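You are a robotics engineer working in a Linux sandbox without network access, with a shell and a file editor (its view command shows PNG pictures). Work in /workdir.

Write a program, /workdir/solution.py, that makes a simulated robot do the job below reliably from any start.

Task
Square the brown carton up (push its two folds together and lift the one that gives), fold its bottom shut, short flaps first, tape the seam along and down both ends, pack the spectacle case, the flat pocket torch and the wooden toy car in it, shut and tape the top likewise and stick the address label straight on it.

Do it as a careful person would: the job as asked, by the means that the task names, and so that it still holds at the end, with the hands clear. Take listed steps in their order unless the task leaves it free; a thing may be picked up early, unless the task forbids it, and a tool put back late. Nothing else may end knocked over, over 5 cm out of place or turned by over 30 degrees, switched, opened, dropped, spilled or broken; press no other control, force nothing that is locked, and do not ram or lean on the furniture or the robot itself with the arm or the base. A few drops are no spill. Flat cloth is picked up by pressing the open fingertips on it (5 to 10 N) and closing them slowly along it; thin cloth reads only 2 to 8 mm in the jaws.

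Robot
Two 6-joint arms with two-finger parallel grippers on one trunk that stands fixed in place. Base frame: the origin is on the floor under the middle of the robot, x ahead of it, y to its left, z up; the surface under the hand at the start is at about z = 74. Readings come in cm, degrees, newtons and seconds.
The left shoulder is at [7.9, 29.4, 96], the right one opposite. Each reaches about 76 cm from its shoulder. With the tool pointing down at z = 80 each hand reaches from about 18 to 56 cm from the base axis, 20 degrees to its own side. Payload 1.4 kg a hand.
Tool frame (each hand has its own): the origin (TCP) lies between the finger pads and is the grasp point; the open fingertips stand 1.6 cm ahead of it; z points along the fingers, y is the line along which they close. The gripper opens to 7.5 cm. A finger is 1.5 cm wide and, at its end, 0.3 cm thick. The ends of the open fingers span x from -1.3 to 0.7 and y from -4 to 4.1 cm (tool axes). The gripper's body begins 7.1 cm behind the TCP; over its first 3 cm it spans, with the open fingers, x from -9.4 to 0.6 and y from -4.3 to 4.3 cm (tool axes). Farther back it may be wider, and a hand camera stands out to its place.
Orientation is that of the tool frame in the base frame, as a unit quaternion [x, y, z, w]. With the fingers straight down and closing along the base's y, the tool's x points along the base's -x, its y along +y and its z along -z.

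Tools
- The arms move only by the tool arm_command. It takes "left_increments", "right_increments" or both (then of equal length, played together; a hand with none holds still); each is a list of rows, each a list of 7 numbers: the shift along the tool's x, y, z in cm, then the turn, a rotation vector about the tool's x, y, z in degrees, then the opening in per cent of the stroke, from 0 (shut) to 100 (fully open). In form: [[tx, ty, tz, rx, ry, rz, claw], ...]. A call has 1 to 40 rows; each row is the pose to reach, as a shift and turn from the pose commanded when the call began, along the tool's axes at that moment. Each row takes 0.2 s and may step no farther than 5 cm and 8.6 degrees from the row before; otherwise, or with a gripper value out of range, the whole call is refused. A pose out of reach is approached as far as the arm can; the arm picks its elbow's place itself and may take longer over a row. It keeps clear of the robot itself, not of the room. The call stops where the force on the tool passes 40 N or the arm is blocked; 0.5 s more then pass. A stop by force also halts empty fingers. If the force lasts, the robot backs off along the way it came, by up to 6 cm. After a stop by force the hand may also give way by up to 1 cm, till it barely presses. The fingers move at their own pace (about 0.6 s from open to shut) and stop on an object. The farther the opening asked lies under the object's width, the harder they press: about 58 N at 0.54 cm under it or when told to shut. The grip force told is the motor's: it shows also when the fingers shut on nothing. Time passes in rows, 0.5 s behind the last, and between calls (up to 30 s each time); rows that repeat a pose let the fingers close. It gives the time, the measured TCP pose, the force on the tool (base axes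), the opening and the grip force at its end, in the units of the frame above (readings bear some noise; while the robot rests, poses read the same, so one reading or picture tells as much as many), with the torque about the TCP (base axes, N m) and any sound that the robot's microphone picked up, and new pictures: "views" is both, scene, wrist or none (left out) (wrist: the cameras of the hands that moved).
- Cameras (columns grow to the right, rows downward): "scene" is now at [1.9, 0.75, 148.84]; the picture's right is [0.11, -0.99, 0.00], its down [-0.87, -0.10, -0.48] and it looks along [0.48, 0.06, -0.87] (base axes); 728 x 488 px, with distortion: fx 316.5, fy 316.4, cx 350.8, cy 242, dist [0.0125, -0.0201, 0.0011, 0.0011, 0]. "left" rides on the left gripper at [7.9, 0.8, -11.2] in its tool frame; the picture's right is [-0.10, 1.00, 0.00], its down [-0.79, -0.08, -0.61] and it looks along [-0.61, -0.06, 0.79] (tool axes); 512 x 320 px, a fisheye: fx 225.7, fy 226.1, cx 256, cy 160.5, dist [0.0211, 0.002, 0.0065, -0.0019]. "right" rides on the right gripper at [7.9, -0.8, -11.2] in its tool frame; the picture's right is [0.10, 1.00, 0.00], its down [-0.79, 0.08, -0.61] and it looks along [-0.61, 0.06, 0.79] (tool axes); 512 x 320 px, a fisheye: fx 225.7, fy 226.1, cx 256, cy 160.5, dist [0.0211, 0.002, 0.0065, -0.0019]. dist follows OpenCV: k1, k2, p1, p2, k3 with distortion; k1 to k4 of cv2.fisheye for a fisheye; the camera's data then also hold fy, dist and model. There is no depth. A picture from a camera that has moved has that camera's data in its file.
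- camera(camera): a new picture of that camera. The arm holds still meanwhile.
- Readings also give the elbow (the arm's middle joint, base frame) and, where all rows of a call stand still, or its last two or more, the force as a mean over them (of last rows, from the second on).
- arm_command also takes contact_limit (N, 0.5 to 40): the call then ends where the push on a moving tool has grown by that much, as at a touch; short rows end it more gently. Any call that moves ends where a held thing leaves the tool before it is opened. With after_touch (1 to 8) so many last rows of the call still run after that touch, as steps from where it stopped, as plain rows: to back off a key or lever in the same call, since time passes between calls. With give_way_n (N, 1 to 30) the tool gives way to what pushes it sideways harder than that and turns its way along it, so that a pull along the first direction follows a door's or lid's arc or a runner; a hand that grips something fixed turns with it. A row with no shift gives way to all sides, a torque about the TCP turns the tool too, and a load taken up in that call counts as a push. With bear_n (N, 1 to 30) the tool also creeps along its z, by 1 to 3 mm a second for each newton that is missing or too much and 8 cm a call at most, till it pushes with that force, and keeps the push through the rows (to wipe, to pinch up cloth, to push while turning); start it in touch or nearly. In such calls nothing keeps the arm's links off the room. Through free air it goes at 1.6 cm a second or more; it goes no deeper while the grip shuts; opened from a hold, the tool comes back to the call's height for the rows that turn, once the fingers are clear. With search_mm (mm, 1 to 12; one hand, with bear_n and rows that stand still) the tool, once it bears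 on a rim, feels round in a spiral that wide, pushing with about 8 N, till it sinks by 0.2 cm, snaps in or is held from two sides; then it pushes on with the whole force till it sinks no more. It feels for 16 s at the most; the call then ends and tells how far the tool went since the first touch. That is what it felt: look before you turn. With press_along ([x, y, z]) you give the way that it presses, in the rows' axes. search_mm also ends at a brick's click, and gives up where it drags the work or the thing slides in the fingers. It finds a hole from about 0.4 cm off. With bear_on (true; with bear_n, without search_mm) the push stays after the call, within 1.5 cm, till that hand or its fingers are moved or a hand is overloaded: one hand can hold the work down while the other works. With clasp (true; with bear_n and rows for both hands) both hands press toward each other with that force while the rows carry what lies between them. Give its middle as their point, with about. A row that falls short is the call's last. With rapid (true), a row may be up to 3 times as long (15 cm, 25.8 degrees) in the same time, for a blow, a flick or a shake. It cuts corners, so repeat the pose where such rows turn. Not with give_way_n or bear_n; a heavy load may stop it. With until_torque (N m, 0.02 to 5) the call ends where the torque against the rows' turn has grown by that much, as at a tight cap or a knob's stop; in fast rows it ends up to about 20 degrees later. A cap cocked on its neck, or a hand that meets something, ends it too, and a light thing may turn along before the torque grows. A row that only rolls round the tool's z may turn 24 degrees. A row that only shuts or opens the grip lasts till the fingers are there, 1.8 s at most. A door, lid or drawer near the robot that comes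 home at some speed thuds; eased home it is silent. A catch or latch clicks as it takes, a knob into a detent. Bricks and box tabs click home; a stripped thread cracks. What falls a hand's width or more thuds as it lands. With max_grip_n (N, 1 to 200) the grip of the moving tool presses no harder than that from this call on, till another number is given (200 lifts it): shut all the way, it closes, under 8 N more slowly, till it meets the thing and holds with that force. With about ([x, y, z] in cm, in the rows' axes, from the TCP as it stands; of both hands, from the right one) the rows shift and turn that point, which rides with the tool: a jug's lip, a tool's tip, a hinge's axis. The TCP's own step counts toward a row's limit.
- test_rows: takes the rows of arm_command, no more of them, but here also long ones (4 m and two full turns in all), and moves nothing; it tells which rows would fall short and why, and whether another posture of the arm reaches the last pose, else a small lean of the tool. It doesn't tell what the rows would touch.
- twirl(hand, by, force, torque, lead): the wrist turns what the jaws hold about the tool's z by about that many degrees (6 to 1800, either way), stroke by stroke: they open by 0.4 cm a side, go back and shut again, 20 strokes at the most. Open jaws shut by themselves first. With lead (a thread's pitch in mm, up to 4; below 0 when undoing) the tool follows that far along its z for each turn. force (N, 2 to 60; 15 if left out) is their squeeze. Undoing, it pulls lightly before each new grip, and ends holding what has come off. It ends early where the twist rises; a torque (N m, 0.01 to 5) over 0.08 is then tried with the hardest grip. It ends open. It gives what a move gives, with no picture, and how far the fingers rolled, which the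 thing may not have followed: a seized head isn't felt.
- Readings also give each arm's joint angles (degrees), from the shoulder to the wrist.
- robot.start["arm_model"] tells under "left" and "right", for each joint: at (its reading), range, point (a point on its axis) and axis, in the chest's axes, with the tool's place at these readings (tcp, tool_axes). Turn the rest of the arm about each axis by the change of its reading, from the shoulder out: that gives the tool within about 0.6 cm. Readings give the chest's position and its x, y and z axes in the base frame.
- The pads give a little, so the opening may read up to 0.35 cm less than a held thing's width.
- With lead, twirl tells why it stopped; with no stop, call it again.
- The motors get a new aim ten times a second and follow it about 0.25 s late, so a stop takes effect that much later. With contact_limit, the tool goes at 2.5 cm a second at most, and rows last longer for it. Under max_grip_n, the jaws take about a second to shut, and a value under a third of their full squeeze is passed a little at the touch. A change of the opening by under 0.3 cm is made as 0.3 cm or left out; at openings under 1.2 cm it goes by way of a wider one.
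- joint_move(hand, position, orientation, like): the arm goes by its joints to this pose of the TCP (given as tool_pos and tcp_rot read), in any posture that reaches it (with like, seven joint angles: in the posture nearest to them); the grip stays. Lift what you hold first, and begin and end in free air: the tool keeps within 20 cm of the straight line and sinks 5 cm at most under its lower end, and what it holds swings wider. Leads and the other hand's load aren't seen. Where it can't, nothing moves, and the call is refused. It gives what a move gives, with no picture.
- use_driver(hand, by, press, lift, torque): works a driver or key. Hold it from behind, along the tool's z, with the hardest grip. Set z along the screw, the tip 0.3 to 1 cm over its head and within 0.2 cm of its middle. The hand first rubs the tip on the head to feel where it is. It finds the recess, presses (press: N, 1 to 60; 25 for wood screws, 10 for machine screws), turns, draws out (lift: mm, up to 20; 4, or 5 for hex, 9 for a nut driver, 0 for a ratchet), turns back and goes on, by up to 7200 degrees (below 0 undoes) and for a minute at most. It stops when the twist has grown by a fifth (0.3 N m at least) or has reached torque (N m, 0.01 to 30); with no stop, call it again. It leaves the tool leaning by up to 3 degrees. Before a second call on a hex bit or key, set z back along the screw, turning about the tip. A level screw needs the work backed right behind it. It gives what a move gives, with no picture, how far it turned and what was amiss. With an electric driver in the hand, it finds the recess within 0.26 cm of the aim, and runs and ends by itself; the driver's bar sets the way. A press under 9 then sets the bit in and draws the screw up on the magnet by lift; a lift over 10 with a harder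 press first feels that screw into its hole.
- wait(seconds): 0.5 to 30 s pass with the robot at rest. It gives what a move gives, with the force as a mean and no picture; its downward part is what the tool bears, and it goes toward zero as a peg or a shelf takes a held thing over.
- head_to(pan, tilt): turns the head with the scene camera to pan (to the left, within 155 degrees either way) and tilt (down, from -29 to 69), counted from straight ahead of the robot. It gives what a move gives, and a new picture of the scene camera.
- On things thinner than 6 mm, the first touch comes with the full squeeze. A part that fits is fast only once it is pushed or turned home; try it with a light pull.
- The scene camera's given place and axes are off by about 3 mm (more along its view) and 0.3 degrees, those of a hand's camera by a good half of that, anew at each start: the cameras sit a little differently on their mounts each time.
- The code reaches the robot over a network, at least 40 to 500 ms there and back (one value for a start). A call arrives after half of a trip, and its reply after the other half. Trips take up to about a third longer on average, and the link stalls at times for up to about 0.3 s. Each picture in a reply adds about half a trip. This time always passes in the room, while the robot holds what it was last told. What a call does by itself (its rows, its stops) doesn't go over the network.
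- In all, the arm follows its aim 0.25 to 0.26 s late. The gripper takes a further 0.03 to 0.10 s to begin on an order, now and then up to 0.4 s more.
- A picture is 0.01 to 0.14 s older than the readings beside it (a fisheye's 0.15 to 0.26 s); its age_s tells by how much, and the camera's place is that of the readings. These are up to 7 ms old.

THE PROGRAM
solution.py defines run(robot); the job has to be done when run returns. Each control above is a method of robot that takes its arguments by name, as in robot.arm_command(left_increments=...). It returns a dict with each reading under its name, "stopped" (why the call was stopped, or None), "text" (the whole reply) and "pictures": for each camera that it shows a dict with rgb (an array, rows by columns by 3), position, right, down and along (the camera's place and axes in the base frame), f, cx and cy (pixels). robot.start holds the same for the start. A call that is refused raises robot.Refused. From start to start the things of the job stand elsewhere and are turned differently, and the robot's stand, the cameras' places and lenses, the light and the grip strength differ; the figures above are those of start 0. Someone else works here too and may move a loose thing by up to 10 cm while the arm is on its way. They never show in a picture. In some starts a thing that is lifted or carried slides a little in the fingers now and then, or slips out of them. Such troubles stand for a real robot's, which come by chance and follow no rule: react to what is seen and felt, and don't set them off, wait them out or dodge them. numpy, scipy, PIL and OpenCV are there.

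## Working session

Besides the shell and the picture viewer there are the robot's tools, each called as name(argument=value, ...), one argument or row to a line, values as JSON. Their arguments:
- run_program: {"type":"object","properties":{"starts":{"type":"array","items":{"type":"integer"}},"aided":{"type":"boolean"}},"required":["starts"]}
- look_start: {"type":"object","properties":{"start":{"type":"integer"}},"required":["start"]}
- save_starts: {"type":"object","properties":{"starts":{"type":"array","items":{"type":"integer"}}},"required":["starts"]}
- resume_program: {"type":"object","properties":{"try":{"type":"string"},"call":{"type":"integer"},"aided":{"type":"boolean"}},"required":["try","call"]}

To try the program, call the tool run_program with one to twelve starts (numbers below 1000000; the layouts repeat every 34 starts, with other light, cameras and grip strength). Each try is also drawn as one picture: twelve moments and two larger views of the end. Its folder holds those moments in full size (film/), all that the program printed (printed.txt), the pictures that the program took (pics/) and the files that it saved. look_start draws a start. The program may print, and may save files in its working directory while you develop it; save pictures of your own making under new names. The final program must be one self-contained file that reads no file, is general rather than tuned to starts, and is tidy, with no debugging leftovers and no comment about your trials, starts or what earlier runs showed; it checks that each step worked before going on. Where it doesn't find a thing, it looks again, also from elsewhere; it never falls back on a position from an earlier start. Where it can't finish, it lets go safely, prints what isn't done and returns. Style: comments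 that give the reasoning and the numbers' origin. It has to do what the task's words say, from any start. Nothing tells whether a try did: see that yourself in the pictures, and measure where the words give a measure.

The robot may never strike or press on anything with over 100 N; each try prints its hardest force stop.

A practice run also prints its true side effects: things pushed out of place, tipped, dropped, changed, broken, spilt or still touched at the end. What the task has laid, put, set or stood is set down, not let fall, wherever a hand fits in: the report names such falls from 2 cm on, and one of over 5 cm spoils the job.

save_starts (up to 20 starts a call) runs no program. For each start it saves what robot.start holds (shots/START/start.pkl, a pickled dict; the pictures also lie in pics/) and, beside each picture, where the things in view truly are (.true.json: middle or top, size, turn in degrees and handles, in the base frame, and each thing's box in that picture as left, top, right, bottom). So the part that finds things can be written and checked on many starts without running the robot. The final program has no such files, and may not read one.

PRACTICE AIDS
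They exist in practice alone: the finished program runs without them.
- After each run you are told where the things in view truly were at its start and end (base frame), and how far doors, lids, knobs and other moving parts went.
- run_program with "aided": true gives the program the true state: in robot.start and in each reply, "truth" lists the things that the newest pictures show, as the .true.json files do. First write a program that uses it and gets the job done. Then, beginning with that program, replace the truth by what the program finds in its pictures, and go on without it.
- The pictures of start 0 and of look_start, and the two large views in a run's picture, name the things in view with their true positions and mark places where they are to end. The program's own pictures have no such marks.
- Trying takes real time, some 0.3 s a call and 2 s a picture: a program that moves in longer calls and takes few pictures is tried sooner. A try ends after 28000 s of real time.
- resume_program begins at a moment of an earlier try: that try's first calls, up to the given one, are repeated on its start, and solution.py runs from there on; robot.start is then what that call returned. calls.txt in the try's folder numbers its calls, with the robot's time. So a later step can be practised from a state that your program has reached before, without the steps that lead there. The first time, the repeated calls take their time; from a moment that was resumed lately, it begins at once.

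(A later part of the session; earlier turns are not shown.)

View /workdir/view/m.png

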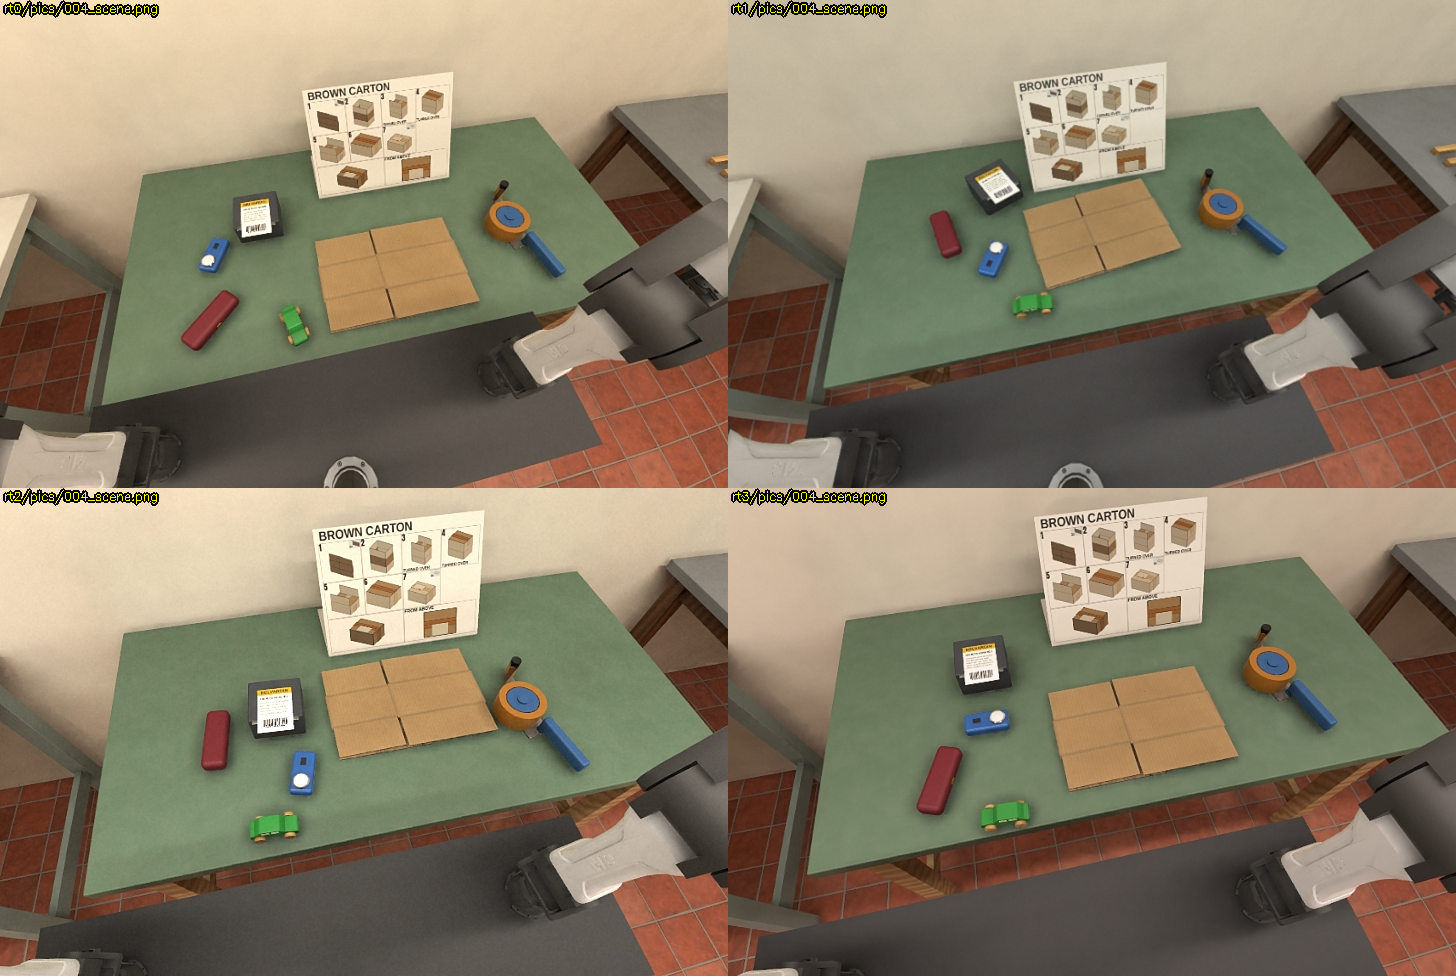

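run_program(
  starts=[4,5,6,7,8,9,10,11,12,13,14,15],
  aided=true,
)

```text
start 4: the program ran to its end; ended at 11 s after 4 calls; force stops 0; side effects: none; picture: runs/041_start4/film.png
truly, at the start (base frame, cm): brown carton middle [37.9, -21.1, 74.2], turned -88.0 degrees; spectacle case middle [51.0, 26.0, 75.7], turned 169.0 degrees; brown carton inside top [33.4, -21.2, 82.3], turned -88.0 degrees; flat pocket torch middle [44.8, 5.6, 75.5], turned 157.0 degrees; wooden toy car middle [27.9, 3.4, 75.9], turned 78.0 degrees; address label middle [58.3, 6.6, 81.5], turned -118.0 degrees; brown carton left bottom flap middle [29.0, -18.4, 74.8], turned to 0.0 degrees (shut 90.0, open 0.0); brown carton front bottom flap middle [28.7, -21.4, 74.2], turned to 0.0 degrees (shut 90.0, open 0.0); brown carton left wall middle [37.8, -18.1, 74.8], turned to 2.0 degrees (shut 90.0, open 0.0); brown carton back bottom flap middle [29.3, -37.4, 75.1], turned to 0.0 degrees (shut 90.0, open 0.0); brown carton back wall middle [38.4, -37.1, 75.1], turned to 178.0 degrees (shut 90.0, open 0.0); brown carton left top flap middle [46.5, -17.8, 74.8], turned to 0.0 degrees (shut 90.0, open 0.0); brown carton front top flap middle [47.0, -20.8, 74.2], turned to 0.0 degrees (shut 90.0, open 0.0); brown carton back top flap middle [47.6, -36.7, 75.1], turned to 0.0 degrees (shut 90.0, open 0.0); blue tape gun middle [43.8, -55.4, 76.9], turned 24.0 degrees
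truly, at the end (base frame, cm): brown carton middle [37.9, -21.1, 74.2], turned -88.0 degrees; spectacle case middle [51.0, 26.0, 75.7], turned 169.0 degrees; brown carton inside top [33.4, -21.2, 82.3], turned -88.0 degrees; flat pocket torch middle [44.8, 5.6, 75.5], turned 157.0 degrees; wooden toy car middle [27.9, 3.4, 75.9], turned 78.0 degrees; address label middle [58.3, 6.6, 81.5], turned -118.0 degrees; brown carton back bottom flap middle [29.3, -37.4, 75.1], turned to 0.0 degrees (shut 90.0, open 0.0); brown carton back wall middle [38.4, -37.1, 75.1], turned to 178.0 degrees (shut 90.0, open 0.0)
truly, parts that move: brown carton left bottom flap turns from 90 (shut) to 0 (open) degrees: 0 at the start, 0 to 0 on the way, 0 at the end; brown carton front bottom flap turns from 90 (shut) to 0 (open) degrees: 0 at the start, 0 to 0 on the way, 0 at the end; brown carton left wall turns from 90 (shut) to 0 (open) degrees: 2 at the start, 2 to 2 on the way, 2 at the end; brown carton back bottom flap turns from 90 (shut) to 0 (open) degrees: 0 at the start, 0 to 0 on the way, 0 at the end; brown carton back wall turns from 90 (shut) to 0 (open) degrees: 178 at the start, 178 to 178 on the way, 178 at the end; brown carton left top flap turns from 90 (shut) to 0 (open) degrees: 0 at the start, 0 to 0 on the way, 0 at the end; brown carton front top flap turns from 90 (shut) to 0 (open) degrees: 0 at the start, 0 to 0 on the way, 0 at the end; brown carton back top flap turns from 90 (shut) to 0 (open) degrees: 0 at the start, 0 to 0 on the way, 0 at the end

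start 5: the program ran to its end; ended at 10 s after 4 calls; force stops 0; side effects: none; picture: runs/041_start5/film.png
truly, at the start (base frame, cm): brown carton middle [51.8, -16.7, 74.2], turned -87.0 degrees; spectacle case middle [55.2, 6.1, 75.7], turned -89.0 degrees; brown carton inside top [47.4, -16.9, 82.3], turned -87.0 degrees; flat pocket torch middle [75.2, -2.9, 75.5], turned 169.0 degrees; wooden toy car middle [41.9, 2.9, 75.9], turned 164.0 degrees; address label middle [73.0, 8.7, 81.5], turned -92.0 degrees; brown carton left bottom flap middle [42.9, -14.2, 74.8], turned to 0.0 degrees (shut 90.0, open 0.0); brown carton front bottom flap middle [42.7, -17.2, 74.2], turned to 0.0 degrees (shut 90.0, open 0.0); brown carton back bottom flap middle [43.7, -33.2, 75.1], turned to 0.0 degrees (shut 90.0, open 0.0); brown carton left wall middle [51.6, -13.7, 74.8], turned to 2.0 degrees (shut 90.0, open 0.0); brown carton back wall middle [52.8, -32.6, 75.1], turned to 178.0 degrees (shut 90.0, open 0.0); brown carton left top flap middle [60.4, -13.1, 74.8], turned to 0.0 degrees (shut 90.0, open 0.0); brown carton front top flap middle [60.9, -16.1, 74.2], turned to 0.0 degrees (shut 90.0, open 0.0); brown carton back top flap middle [61.9, -32.1, 75.1], turned to 0.0 degrees (shut 90.0, open 0.0)
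truly, at the end (base frame, cm): brown carton middle [51.8, -16.7, 74.2], turned -87.0 degrees; spectacle case middle [55.2, 6.1, 75.7], turned -89.0 degrees; brown carton inside top [47.4, -16.9, 82.3], turned -87.0 degrees; flat pocket torch middle [75.2, -2.9, 75.5], turned 169.0 degrees; wooden toy car middle [41.9, 2.9, 75.9], turned 164.0 degrees; address label middle [73.0, 8.7, 81.5], turned -92.0 degrees
truly, parts that move: brown carton left bottom flap turns from 90 (shut) to 0 (open) degrees: 0 at the start, 0 to 0 on the way, 0 at the end; brown carton front bottom flap turns from 90 (shut) to 0 (open) degrees: 0 at the start, 0 to 0 on the way, 0 at the end; brown carton back bottom flap turns from 90 (shut) to 0 (open) degrees: 0 at the start, 0 to 0 on the way, 0 at the end; brown carton left wall turns from 90 (shut) to 0 (open) degrees: 2 at the start, 2 to 2 on the way, 2 at the end; brown carton back wall turns from 90 (shut) to 0 (open) degrees: 178 at the start, 178 to 178 on the way, 178 at the end; brown carton left top flap turns from 90 (shut) to 0 (open) degrees: 0 at the start, 0 to 0 on the way, 0 at the end; brown carton front top flap turns from 90 (shut) to 0 (open) degrees: 0 at the start, 0 to 0 on the way, 0 at the end; brown carton back top flap turns from 90 (shut) to 0 (open) degrees: 0 at the start, 0 to 0 on the way, 0 at the end

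start 6: the program ran to its end; ended at 12 s after 4 calls; force stops 0; side effects: none; picture: runs/041_start6/film.png
truly, at the start (base frame, cm): brown carton middle [36.3, -18.0, 74.2], turned -95.0 degrees; spectacle case middle [40.3, 21.2, 75.7], turned 163.0 degrees; brown carton inside top [31.8, -17.6, 82.3], turned -95.0 degrees; flat pocket torch middle [40.4, 8.8, 75.5], turned -33.0 degrees; wooden toy car middle [28.7, 5.3, 75.9], turned 79.0 degrees; address label middle [58.6, -5.7, 81.5], turned -94.0 degrees; brown carton left bottom flap middle [27.8, -14.3, 74.8], turned to 0.0 degrees (shut 90.0, open 0.0); brown carton front bottom flap middle [27.2, -17.3, 74.2], turned to 0.0 degrees (shut 90.0, open 0.0); brown carton left wall middle [36.5, -15.0, 74.8], turned to 2.0 degrees (shut 90.0, open 0.0); brown carton back bottom flap middle [25.8, -33.2, 75.1], turned to 0.0 degrees (shut 90.0, open 0.0); brown carton left top flap middle [45.2, -15.8, 74.8], turned to 0.0 degrees (shut 90.0, open 0.0); brown carton back wall middle [34.9, -34.0, 75.1], turned to 178.0 degrees (shut 90.0, open 0.0); brown carton front top flap middle [45.4, -18.8, 74.2], turned to 0.0 degrees (shut 90.0, open 0.0); brown carton back top flap middle [44.0, -34.7, 75.1], turned to 0.0 degrees (shut 90.0, open 0.0); label feeder middle [61.2, -5.9, 77.7], turned -94.0 degrees
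truly, at the end (base frame, cm): brown carton middle [36.3, -18.0, 74.2], turned -95.0 degrees; spectacle case middle [40.3, 21.2, 75.7], turned 163.0 degrees; brown carton inside top [31.8, -17.6, 82.3], turned -95.0 degrees; flat pocket torch middle [40.4, 8.8, 75.5], turned -33.0 degrees; wooden toy car middle [28.7, 5.3, 75.9], turned 79.0 degrees; address label middle [58.6, -5.7, 81.5], turned -94.0 degrees; brown carton back bottom flap middle [25.8, -33.2, 75.1], turned to 0.0 degrees (shut 90.0, open 0.0)
truly, parts that move: brown carton left bottom flap turns from 90 (shut) to 0 (open) degrees: 0 at the start, 0 to 0 on the way, 0 at the end; brown carton front bottom flap turns from 90 (shut) to 0 (open) degrees: 0 at the start, 0 to 0 on the way, 0 at the end; brown carton left wall turns from 90 (shut) to 0 (open) degrees: 2 at the start, 2 to 2 on the way, 2 at the end; brown carton back bottom flap turns from 90 (shut) to 0 (open) degrees: 0 at the start, 0 to 0 on the way, 0 at the end; brown carton left top flap turns from 90 (shut) to 0 (open) degrees: 0 at the start, 0 to 0 on the way, 0 at the end; brown carton back wall turns from 90 (shut) to 0 (open) degrees: 178 at the start, 178 to 178 on the way, 178 at the end; brown carton front top flap turns from 90 (shut) to 0 (open) degrees: 0 at the start, 0 to 0 on the way, 0 at the end; brown carton back top flap turns from 90 (shut) to 0 (open) degrees: 0 at the start, 0 to 0 on the way, 0 at the end

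start 7: the program ran to its end; ended at 12 s after 4 calls; force stops 0; side effects: none; picture: runs/041_start7/film.png
truly, at the start (base frame, cm): brown carton middle [46.8, -14.3, 74.2], turned -60.0 degrees; spectacle case middle [51.3, 24.5, 75.7], turned -100.0 degrees; brown carton inside top [43.0, -16.5, 82.3], turned -60.0 degrees; flat pocket torch middle [49.4, 6.7, 75.5], turned 129.0 degrees; wooden toy car middle [40.0, 25.6, 75.9], turned 18.0 degrees; address label middle [68.4, 10.2, 81.5], turned -63.0 degrees; brown carton left bottom flap middle [37.8, -16.1, 74.8], turned to 0.0 degrees (shut 90.0, open 0.0); brown carton front bottom flap middle [38.9, -18.9, 74.2], turned to 0.0 degrees (shut 90.0, open 0.0); brown carton left wall middle [45.3, -11.7, 74.8], turned to 2.0 degrees (shut 90.0, open 0.0); brown carton back bottom flap middle [46.9, -32.7, 75.1], turned to 0.0 degrees (shut 90.0, open 0.0); brown carton left top flap middle [52.9, -7.3, 74.8], turned to 0.0 degrees (shut 90.0, open 0.0); brown carton front top flap middle [54.7, -9.7, 74.2], turned to 0.0 degrees (shut 90.0, open 0.0); brown carton back wall middle [54.8, -28.1, 75.1], turned to 178.0 degrees (shut 90.0, open 0.0); brown carton back top flap middle [62.7, -23.6, 75.1], turned to 0.0 degrees (shut 90.0, open 0.0)
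truly, at the end (base frame, cm): brown carton middle [46.8, -14.3, 74.2], turned -60.0 degrees; spectacle case middle [51.3, 24.5, 75.7], turned -100.0 degrees; brown carton inside top [43.0, -16.5, 82.3], turned -60.0 degrees; flat pocket torch middle [49.4, 6.7, 75.5], turned 129.0 degrees; wooden toy car middle [40.0, 25.6, 75.9], turned 18.0 degrees
truly, parts that move: brown carton left bottom flap turns from 90 (shut) to 0 (open) degrees: 0 at the start, 0 to 0 on the way, 0 at the end; brown carton front bottom flap turns from 90 (shut) to 0 (open) degrees: 0 at the start, 0 to 0 on the way, 0 at the end; brown carton left wall turns from 90 (shut) to 0 (open) degrees: 2 at the start, 2 to 2 on the way, 2 at the end; brown carton back bottom flap turns from 90 (shut) to 0 (open) degrees: 0 at the start, 0 to 0 on the way, 0 at the end; brown carton left top flap turns from 90 (shut) to 0 (open) degrees: 0 at the start, 0 to 0 on the way, 0 at the end; brown carton front top flap turns from 90 (shut) to 0 (open) degrees: 0 at the start, 0 to 0 on the way, 0 at the end; brown carton back wall turns from 90 (shut) to 0 (open) degrees: 178 at the start, 178 to 178 on the way, 178 at the end; brown carton back top flap turns from 90 (shut) to 0 (open) degrees: 0 at the start, 0 to 0 on the way, 0 at the end

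start 8: the program ran to its end; ended at 12 s after 4 calls; force stops 0; side effects: none; picture: runs/041_start8/film.png
truly, at the start (base frame, cm): brown carton middle [52.0, -17.0, 74.2], turned -90.0 degrees; spectacle case middle [45.7, 24.6, 75.7], turned 23.0 degrees; brown carton inside top [47.5, -17.0, 82.3], turned -90.0 degrees; flat pocket torch middle [55.4, -1.6, 75.5], turned -163.0 degrees; wooden toy car middle [50.3, 13.2, 75.9], turned -11.0 degrees; address label middle [71.5, 8.0, 81.5], turned -90.0 degrees; brown carton left bottom flap middle [43.3, -14.0, 74.8], turned to 0.0 degrees (shut 90.0, open 0.0); brown carton front bottom flap middle [42.9, -17.0, 74.2], turned to 0.0 degrees (shut 90.0, open 0.0); brown carton back bottom flap middle [42.9, -33.0, 75.1], turned to 0.0 degrees (shut 90.0, open 0.0); brown carton left wall middle [52.0, -14.0, 74.8], turned to 2.0 degrees (shut 90.0, open 0.0); brown carton back wall middle [52.0, -33.0, 75.1], turned to 178.0 degrees (shut 90.0, open 0.0); brown carton left top flap middle [60.7, -14.0, 74.8], turned to 0.0 degrees (shut 90.0, open 0.0); brown carton front top flap middle [61.1, -17.0, 74.2], turned to 0.0 degrees (shut 90.0, open 0.0); brown carton back top flap middle [61.1, -33.0, 75.1], turned to 0.0 degrees (shut 90.0, open 0.0)
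truly, at the end (base frame, cm): brown carton middle [52.0, -17.0, 74.2], turned -90.0 degrees; spectacle case middle [45.7, 24.6, 75.7], turned 23.0 degrees; brown carton inside top [47.5, -17.0, 82.3], turned -90.0 degrees; flat pocket torch middle [55.4, -1.6, 75.5], turned -163.0 degrees; wooden toy car middle [50.3, 13.2, 75.9], turned -11.0 degrees; address label middle [71.5, 8.0, 81.5], turned -90.0 degrees
truly, parts that move: brown carton left bottom flap turns from 90 (shut) to 0 (open) degrees: 0 at the start, 0 to 0 on the way, 0 at the end; brown carton front bottom flap turns from 90 (shut) to 0 (open) degrees: 0 at the start, 0 to 0 on the way, 0 at the end; brown carton back bottom flap turns from 90 (shut) to 0 (open) degrees: 0 at the start, 0 to 0 on the way, 0 at the end; brown carton left wall turns from 90 (shut) to 0 (open) degrees: 2 at the start, 2 to 2 on the way, 2 at the end; brown carton back wall turns from 90 (shut) to 0 (open) degrees: 178 at the start, 178 to 178 on the way, 178 at the end; brown carton left top flap turns from 90 (shut) to 0 (open) degrees: 0 at the start, 0 to 0 on the way, 0 at the end; brown carton front top flap turns from 90 (shut) to 0 (open) degrees: 0 at the start, 0 to 0 on the way, 0 at the end; brown carton back top flap turns from 90 (shut) to 0 (open) degrees: 0 at the start, 0 to 0 on the way, 0 at the end

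start 9: the program ran to its end; ended at 12 s after 4 calls; force stops 0; side effects: none; picture: runs/041_start9/film.png
truly, at the start (base frame, cm): brown carton middle [34.7, -10.1, 74.2], turned -88.0 degrees; spectacle case middle [27.8, 28.4, 75.7], turned 161.0 degrees; brown carton inside top [30.3, -10.3, 82.3], turned -88.0 degrees; flat pocket torch middle [48.2, 21.3, 75.5], turned 55.0 degrees; wooden toy car middle [35.1, 13.2, 75.9], turned -26.0 degrees; address label middle [59.4, 11.4, 81.5], turned -82.0 degrees; brown carton left bottom flap middle [25.9, -7.4, 74.8], turned to 0.0 degrees (shut 90.0, open 0.0); brown carton front bottom flap middle [25.6, -10.4, 74.2], turned to 0.0 degrees (shut 90.0, open 0.0); brown carton left wall middle [34.6, -7.1, 74.8], turned to 2.0 degrees (shut 90.0, open 0.0); brown carton left top flap middle [43.4, -6.8, 74.8], turned to 0.0 degrees (shut 90.0, open 0.0); brown carton back bottom flap middle [26.2, -26.4, 75.1], turned to 0.0 degrees (shut 90.0, open 0.0); brown carton front top flap middle [43.9, -9.8, 74.2], turned to 0.0 degrees (shut 90.0, open 0.0); brown carton back wall middle [35.3, -26.1, 75.1], turned to 178.0 degrees (shut 90.0, open 0.0); label feeder middle [62.0, 11.8, 77.7], turned -82.0 degrees; brown carton back top flap middle [44.4, -25.8, 75.1], turned to 0.0 degrees (shut 90.0, open 0.0)
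truly, at the end (base frame, cm): brown carton middle [34.7, -10.1, 74.2], turned -88.0 degrees; spectacle case middle [27.8, 28.4, 75.7], turned 161.0 degrees; brown carton inside top [30.3, -10.3, 82.3], turned -88.0 degrees; flat pocket torch middle [48.2, 21.3, 75.5], turned 55.0 degrees; wooden toy car middle [35.1, 13.2, 75.9], turned -26.0 degrees; address label middle [59.4, 11.4, 81.5], turned -82.0 degrees; brown carton right bottom flap middle [26.7, -29.4, 74.5], turned to -0.0 degrees (shut 90.0, open 0.0)
truly, parts that move: brown carton left bottom flap turns from 90 (shut) to 0 (open) degrees: 0 at the start, 0 to 0 on the way, 0 at the end; brown carton front bottom flap turns from 90 (shut) to 0 (open) degrees: 0 at the start, 0 to 0 on the way, 0 at the end; brown carton left wall turns from 90 (shut) to 0 (open) degrees: 2 at the start, 2 to 2 on the way, 2 at the end; brown carton left top flap turns from 90 (shut) to 0 (open) degrees: 0 at the start, 0 to 0 on the way, 0 at the end; brown carton back bottom flap turns from 90 (shut) to 0 (open) degrees: 0 at the start, 0 to 0 on the way, 0 at the end; brown carton front top flap turns from 90 (shut) to 0 (open) degrees: 0 at the start, 0 to 0 on the way, 0 at the end; brown carton back wall turns from 90 (shut) to 0 (open) degrees: 178 at the start, 178 to 178 on the way, 178 at the end; brown carton back top flap turns from 90 (shut) to 0 (open) degrees: 0 at the start, 0 to 0 on the way, 0 at the end

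start 10: the program ran to its end; ended at 11 s after 4 calls; force stops 0; side effects: none; picture: runs/041_start10/film.png
truly, at the start (base frame, cm): brown carton middle [53.4, -19.8, 74.2], turned -112.0 degrees; spectacle case middle [47.1, 32.6, 75.7], turned -164.0 degrees; brown carton inside top [49.3, -18.1, 82.3], turned -112.0 degrees; flat pocket torch middle [56.1, 17.9, 75.5], turned -25.0 degrees; wooden toy car middle [51.4, 0.7, 75.9], turned 16.0 degrees; address label middle [68.8, 14.8, 81.5], turned -84.0 degrees; brown carton front bottom flap middle [44.9, -16.4, 74.2], turned to 0.0 degrees (shut 90.0, open 0.0); brown carton left bottom flap middle [46.4, -13.7, 74.8], turned to 0.0 degrees (shut 90.0, open 0.0); brown carton back bottom flap middle [38.9, -31.2, 75.1], turned to 0.0 degrees (shut 90.0, open 0.0); brown carton right bottom flap middle [38.1, -34.1, 74.5], turned to -0.0 degrees (shut 90.0, open 0.0); brown carton left wall middle [54.5, -17.0, 74.8], turned to 2.0 degrees (shut 90.0, open 0.0); brown carton back wall middle [47.4, -34.6, 75.1], turned to 178.0 degrees (shut 90.0, open 0.0); brown carton left top flap middle [62.6, -20.3, 74.8], turned to 0.0 degrees (shut 90.0, open 0.0); brown carton back top flap middle [55.8, -38.1, 75.1], turned to 0.0 degrees (shut 90.0, open 0.0)
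truly, at the end (base frame, cm): brown carton middle [53.4, -19.8, 74.2], turned -112.0 degrees; spectacle case middle [47.1, 32.6, 75.7], turned -164.0 degrees; brown carton inside top [49.3, -18.1, 82.3], turned -112.0 degrees; flat pocket torch middle [56.1, 17.9, 75.5], turned -25.0 degrees; wooden toy car middle [51.4, 0.7, 75.9], turned 16.0 degrees; address label middle [68.8, 14.8, 81.5], turned -84.0 degrees; brown carton right bottom flap middle [38.1, -34.1, 74.5], turned to -0.0 degrees (shut 90.0, open 0.0)
truly, parts that move: brown carton front bottom flap turns from 90 (shut) to 0 (open) degrees: 0 at the start, 0 to 0 on the way, 0 at the end; brown carton left bottom flap turns from 90 (shut) to 0 (open) degrees: 0 at the start, 0 to 0 on the way, 0 at the end; brown carton back bottom flap turns from 90 (shut) to 0 (open) degrees: 0 at the start, 0 to 0 on the way, 0 at the end; brown carton right bottom flap turns from 90 (shut) to 0 (open) degrees: -0 at the start, -0 to -0 on the way, -0 at the end; brown carton left wall turns from 90 (shut) to 0 (open) degrees: 2 at the start, 2 to 2 on the way, 2 at the end; brown carton back wall turns from 90 (shut) to 0 (open) degrees: 178 at the start, 178 to 178 on the way, 178 at the end; brown carton left top flap turns from 90 (shut) to 0 (open) degrees: 0 at the start, 0 to 0 on the way, 0 at the end; brown carton back top flap turns from 90 (shut) to 0 (open) degrees: 0 at the start, 0 to 0 on the way, 0 at the end

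start 11: the program ran to its end; ended at 11 s after 4 calls; force stops 0; side effects: none; picture: runs/041_start11/film.png
truly, at the start (base frame, cm): brown carton middle [52.8, -18.8, 74.2], turned -109.0 degrees; spectacle case middle [57.5, 23.6, 75.7], turned -140.0 degrees; brown carton inside top [48.6, -17.3, 82.3], turned -109.0 degrees; flat pocket torch middle [56.9, 3.1, 75.5], turned -132.0 degrees; wooden toy car middle [42.5, 4.0, 75.9], turned -7.0 degrees; address label middle [71.8, 14.6, 81.5], turned -69.0 degrees; brown carton back bottom flap middle [39.0, -30.9, 75.1], turned to 0.0 degrees (shut 90.0, open 0.0); brown carton right bottom flap middle [38.4, -33.9, 74.5], turned to -0.0 degrees (shut 90.0, open 0.0); brown carton front bottom flap middle [44.1, -15.8, 74.2], turned to 0.0 degrees (shut 90.0, open 0.0); brown carton left bottom flap middle [45.5, -13.1, 74.8], turned to 0.0 degrees (shut 90.0, open 0.0); brown carton back wall middle [47.6, -33.9, 75.1], turned to 178.0 degrees (shut 90.0, open 0.0); brown carton left wall middle [53.8, -15.9, 74.8], turned to 2.0 degrees (shut 90.0, open 0.0); brown carton back top flap middle [56.2, -36.9, 75.1], turned to 0.0 degrees (shut 90.0, open 0.0); brown carton front top flap middle [61.4, -21.7, 74.2], turned to 0.0 degrees (shut 90.0, open 0.0); brown carton left top flap middle [62.0, -18.8, 74.8], turned to 0.0 degrees (shut 90.0, open 0.0)
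truly, at the end (base frame, cm): brown carton middle [52.8, -18.8, 74.2], turned -109.0 degrees; spectacle case middle [57.5, 23.6, 75.7], turned -140.0 degrees; brown carton inside top [48.6, -17.3, 82.3], turned -109.0 degrees; flat pocket torch middle [56.9, 3.1, 75.5], turned -132.0 degrees; wooden toy car middle [42.5, 4.0, 75.9], turned -7.0 degrees; brown carton right bottom flap middle [38.4, -33.9, 74.5], turned to -0.0 degrees (shut 90.0, open 0.0)
truly, parts that move: brown carton back bottom flap turns from 90 (shut) to 0 (open) degrees: 0 at the start, 0 to 0 on the way, 0 at the end; brown carton right bottom flap turns from 90 (shut) to 0 (open) degrees: -0 at the start, -0 to -0 on the way, -0 at the end; brown carton front bottom flap turns from 90 (shut) to 0 (open) degrees: 0 at the start, 0 to 0 on the way, 0 at the end; brown carton left bottom flap turns from 90 (shut) to 0 (open) degrees: 0 at the start, 0 to 0 on the way, 0 at the end; brown carton back wall turns from 90 (shut) to 0 (open) degrees: 178 at the start, 178 to 178 on the way, 178 at the end; brown carton left wall turns from 90 (shut) to 0 (open) degrees: 2 at the start, 2 to 2 on the way, 2 at the end; brown carton back top flap turns from 90 (shut) to 0 (open) degrees: 0 at the start, 0 to 0 on the way, 0 at the end; brown carton front top flap turns from 90 (shut) to 0 (open) degrees: 0 at the start, 0 to 0 on the way, 0 at the end

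start 12: the program ran to its end; ended at 10 s after 4 calls; force stops 0; side effects: none; picture: runs/041_start12/film.png
truly, at the start (base frame, cm): brown carton middle [34.3, -13.2, 74.2], turned -73.0 degrees; spectacle case middle [32.4, 22.1, 75.7], turned 146.0 degrees; brown carton inside top [30.0, -14.4, 82.3], turned -73.0 degrees; flat pocket torch middle [46.6, 5.8, 75.5], turned 14.0 degrees; wooden toy car middle [46.5, 17.5, 75.9], turned 98.0 degrees; address label middle [61.7, 6.5, 81.5], turned -76.0 degrees; brown carton back wall middle [38.9, -28.5, 75.1], turned to 178.0 degrees (shut 90.0, open 0.0); brown carton back bottom flap middle [30.1, -31.1, 75.1], turned to 0.0 degrees (shut 90.0, open 0.0); brown carton left wall middle [33.4, -10.3, 74.8], turned to 2.0 degrees (shut 90.0, open 0.0); brown carton front bottom flap middle [25.6, -15.8, 74.2], turned to 0.0 degrees (shut 90.0, open 0.0); brown carton left bottom flap middle [25.1, -12.8, 74.8], turned to 0.0 degrees (shut 90.0, open 0.0); brown carton back top flap middle [47.6, -25.8, 75.1], turned to 0.0 degrees (shut 90.0, open 0.0); brown carton front top flap middle [43.1, -10.5, 74.2], turned to 0.0 degrees (shut 90.0, open 0.0); brown carton left top flap middle [41.8, -7.8, 74.8], turned to 0.0 degrees (shut 90.0, open 0.0); carton leaflet middle [63.9, -29.6, 87.3], turned -89.0 degrees
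truly, at the end (base frame, cm): brown carton middle [34.3, -13.2, 74.2], turned -73.0 degrees; spectacle case middle [32.4, 22.1, 75.7], turned 146.0 degrees; brown carton inside top [30.0, -14.4, 82.3], turned -73.0 degrees; flat pocket torch middle [46.6, 5.8, 75.5], turned 14.0 degrees; wooden toy car middle [46.5, 17.5, 75.9], turned 98.0 degrees; address label middle [61.7, 6.5, 81.5], turned -76.0 degrees; brown carton back bottom flap middle [30.1, -31.1, 75.1], turned to 0.0 degrees (shut 90.0, open 0.0); blue tape gun middle [38.8, -63.7, 76.9], turned -7.0 degrees
truly, parts that move: brown carton back wall turns from 90 (shut) to 0 (open) degrees: 178 at the start, 178 to 178 on the way, 178 at the end; brown carton back bottom flap turns from 90 (shut) to 0 (open) degrees: 0 at the start, 0 to 0 on the way, 0 at the end; brown carton left wall turns from 90 (shut) to 0 (open) degrees: 2 at the start, 2 to 2 on the way, 2 at the end; brown carton front bottom flap turns from 90 (shut) to 0 (open) degrees: 0 at the start, 0 to 0 on the way, 0 at the end; brown carton left bottom flap turns from 90 (shut) to 0 (open) degrees: 0 at the start, 0 to 0 on the way, 0 at the end; brown carton back top flap turns from 90 (shut) to 0 (open) degrees: 0 at the start, 0 to 0 on the way, 0 at the end; brown carton front top flap turns from 90 (shut) to 0 (open) degrees: 0 at the start, 0 to 0 on the way, 0 at the end; brown carton left top flap turns from 90 (shut) to 0 (open) degrees: 0 at the start, 0 to 0 on the way, 0 at the end

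start 13: the program ran to its end; ended at 12 s after 4 calls; force stops 0; side effects: none; picture: runs/041_start13/film.png
truly, at the start (base frame, cm): brown carton middle [51.9, -23.3, 74.2], turned -87.0 degrees; spectacle case middle [39.9, 17.3, 75.7], turned -148.0 degrees; brown carton inside top [47.5, -23.6, 82.3], turned -87.0 degrees; flat pocket torch middle [54.3, -2.6, 75.5], turned 120.0 degrees; wooden toy car middle [38.7, 2.8, 75.9], turned 25.0 degrees; address label middle [66.5, 3.0, 81.5], turned -90.0 degrees; brown carton left bottom flap middle [43.0, -20.8, 74.8], turned to 0.0 degrees (shut 90.0, open 0.0); brown carton front bottom flap middle [42.8, -23.9, 74.2], turned to 0.0 degrees (shut 90.0, open 0.0); brown carton back bottom flap middle [43.7, -39.8, 75.1], turned to 0.0 degrees (shut 90.0, open 0.0); brown carton left wall middle [51.7, -20.3, 74.8], turned to 2.0 degrees (shut 90.0, open 0.0); brown carton back wall middle [52.8, -39.3, 75.1], turned to 178.0 degrees (shut 90.0, open 0.0); brown carton left top flap middle [60.5, -19.8, 74.8], turned to 0.0 degrees (shut 90.0, open 0.0); brown carton front top flap middle [61.0, -22.8, 74.2], turned to 0.0 degrees (shut 90.0, open 0.0); brown carton back top flap middle [62.0, -38.8, 75.1], turned to 0.0 degrees (shut 90.0, open 0.0); label feeder middle [69.1, 3.0, 77.7], turned -90.0 degrees
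truly, at the end (base frame, cm): brown carton middle [51.9, -23.3, 74.2], turned -87.0 degrees; spectacle case middle [39.9, 17.3, 75.7], turned -148.0 degrees; brown carton inside top [47.5, -23.6, 82.3], turned -87.0 degrees; flat pocket torch middle [54.3, -2.6, 75.5], turned 120.0 degrees; wooden toy car middle [38.7, 2.8, 75.9], turned 25.0 degrees; address label middle [66.5, 3.0, 81.5], turned -90.0 degrees
truly, parts that move: brown carton left bottom flap turns from 90 (shut) to 0 (open) degrees: 0 at the start, 0 to 0 on the way, 0 at the end; brown carton front bottom flap turns from 90 (shut) to 0 (open) degrees: 0 at the start, 0 to 0 on the way, 0 at the end; brown carton back bottom flap turns from 90 (shut) to 0 (open) degrees: 0 at the start, 0 to 0 on the way, 0 at the end; brown carton left wall turns from 90 (shut) to 0 (open) degrees: 2 at the start, 2 to 2 on the way, 2 at the end; brown carton back wall turns from 90 (shut) to 0 (open) degrees: 178 at the start, 178 to 178 on the way, 178 at the end; brown carton left top flap turns from 90 (shut) to 0 (open) degrees: 0 at the start, 0 to 0 on the way, 0 at the end; brown carton front top flap turns from 90 (shut) to 0 (open) degrees: 0 at the start, 0 to 0 on the way, 0 at the end; brown carton back top flap turns from 90 (shut) to 0 (open) degrees: 0 at the start, 0 to 0 on the way, 0 at the end

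start 14: the program ran to its end; ended at 12 s after 4 calls; force stops 0; side effects: none; picture: runs/041_start14/film.png
truly, at the start (base frame, cm): brown carton middle [50.5, -13.2, 74.2], turned -97.0 degrees; spectacle case middle [51.3, 35.7, 75.7], turned 123.0 degrees; brown carton inside top [46.1, -12.7, 82.3], turned -97.0 degrees; flat pocket torch middle [54.3, 10.9, 75.5], turned 149.0 degrees; wooden toy car middle [41.7, 20.2, 75.9], turned -150.0 degrees; address label middle [67.1, 25.5, 81.5], turned -74.0 degrees; brown carton left bottom flap middle [42.2, -9.2, 74.8], turned to 0.0 degrees (shut 90.0, open 0.0); brown carton front bottom flap middle [41.5, -12.1, 74.2], turned to 0.0 degrees (shut 90.0, open 0.0); brown carton back bottom flap middle [39.6, -28.0, 75.1], turned to 0.0 degrees (shut 90.0, open 0.0); brown carton left wall middle [50.9, -10.2, 74.8], turned to 2.0 degrees (shut 90.0, open 0.0); brown carton right bottom flap middle [39.6, -31.1, 74.5], turned to -0.0 degrees (shut 90.0, open 0.0); brown carton back wall middle [48.6, -29.1, 75.1], turned to 178.0 degrees (shut 90.0, open 0.0); brown carton left top flap middle [59.6, -11.3, 74.8], turned to 0.0 degrees (shut 90.0, open 0.0); brown carton front top flap middle [59.6, -14.3, 74.2], turned to 0.0 degrees (shut 90.0, open 0.0); brown carton back top flap middle [57.7, -30.2, 75.1], turned to 0.0 degrees (shut 90.0, open 0.0)
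truly, at the end (base frame, cm): brown carton middle [50.5, -13.2, 74.2], turned -97.0 degrees; brown carton inside top [46.1, -12.7, 82.3], turned -97.0 degrees; wooden toy car middle [41.7, 20.2, 75.9], turned -150.0 degrees
truly, parts that move: brown carton left bottom flap turns from 90 (shut) to 0 (open) degrees: 0 at the start, 0 to 0 on the way, 0 at the end; brown carton front bottom flap turns from 90 (shut) to 0 (open) degrees: 0 at the start, 0 to 0 on the way, 0 at the end; brown carton back bottom flap turns from 90 (shut) to 0 (open) degrees: 0 at the start, 0 to 0 on the way, 0 at the end; brown carton left wall turns from 90 (shut) to 0 (open) degrees: 2 at the start, 2 to 2 on the way, 2 at the end; brown carton right bottom flap turns from 90 (shut) to 0 (open) degrees: -0 at the start, -0 to -0 on the way, -0 at the end; brown carton back wall turns from 90 (shut) to 0 (open) degrees: 178 at the start, 178 to 178 on the way, 178 at the end; brown carton left top flap turns from 90 (shut) to 0 (open) degrees: 0 at the start, 0 to 0 on the way, 0 at the end; brown carton front top flap turns from 90 (shut) to 0 (open) degrees: 0 at the start, 0 to 0 on the way, 0 at the end

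start 15: the program ran to its end; ended at 11 s after 4 calls; force stops 0; side effects: none; picture: runs/041_start15/film.png
truly, at the start (base frame, cm): brown carton middle [40.9, -22.9, 74.2], turned -110.0 degrees; spectacle case middle [40.4, 19.1, 75.7], turned -177.0 degrees; brown carton inside top [36.7, -21.4, 82.3], turned -110.0 degrees; flat pocket torch middle [43.7, 1.4, 75.5], turned -75.0 degrees; wooden toy car middle [32.6, 1.7, 75.9], turned -12.0 degrees; address label middle [65.7, -5.1, 81.5], turned -72.0 degrees; brown carton left bottom flap middle [33.7, -17.1, 74.8], turned to 0.0 degrees (shut 90.0, open 0.0); brown carton front bottom flap middle [32.3, -19.8, 74.2], turned to 0.0 degrees (shut 90.0, open 0.0); brown carton left wall middle [41.9, -20.0, 74.8], turned to 2.0 degrees (shut 90.0, open 0.0); brown carton back bottom flap middle [26.9, -34.9, 75.1], turned to 0.0 degrees (shut 90.0, open 0.0); brown carton back wall middle [35.5, -37.9, 75.1], turned to 178.0 degrees (shut 90.0, open 0.0); brown carton left top flap middle [50.1, -23.0, 74.8], turned to 0.0 degrees (shut 90.0, open 0.0); brown carton front top flap middle [49.5, -25.9, 74.2], turned to 0.0 degrees (shut 90.0, open 0.0); brown carton back top flap middle [44.1, -41.0, 75.1], turned to 0.0 degrees (shut 90.0, open 0.0)
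truly, at the end (base frame, cm): brown carton middle [40.9, -22.9, 74.2], turned -110.0 degrees; spectacle case middle [40.4, 19.1, 75.7], turned -177.0 degrees; brown carton inside top [36.7, -21.4, 82.3], turned -110.0 degrees; flat pocket torch middle [43.7, 1.4, 75.5], turned -75.0 degrees; wooden toy car middle [32.6, 1.7, 75.9], turned -12.0 degrees; address label middle [65.7, -5.1, 81.5], turned -72.0 degrees; brown carton back bottom flap middle [26.9, -34.9, 75.1], turned to 0.0 degrees (shut 90.0, open 0.0); brown carton back wall middle [35.5, -37.9, 75.1], turned to 178.0 degrees (shut 90.0, open 0.0)
truly, parts that move: brown carton left bottom flap turns from 90 (shut) to 0 (open) degrees: 0 at the start, 0 to 0 on the way, 0 at the end; brown carton front bottom flap turns from 90 (shut) to 0 (open) degrees: 0 at the start, 0 to 0 on the way, 0 at the end; brown carton left wall turns from 90 (shut) to 0 (open) degrees: 2 at the start, 2 to 2 on the way, 2 at the end; brown carton back bottom flap turns from 90 (shut) to 0 (open) degrees: 0 at the start, 0 to 0 on the way, 0 at the end; brown carton back wall turns from 90 (shut) to 0 (open) degrees: 178 at the start, 178 to 178 on the way, 178 at the end; brown carton left top flap turns from 90 (shut) to 0 (open) degrees: 0 at the start, 0 to 0 on the way, 0 at the end; brown carton front top flap turns from 90 (shut) to 0 (open) degrees: 0 at the start, 0 to 0 on the way, 0 at the end; brown carton back top flap turns from 90 (shut) to 0 (open) degrees: 0 at the start, 0 to 0 on the way, 0 at the end
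```

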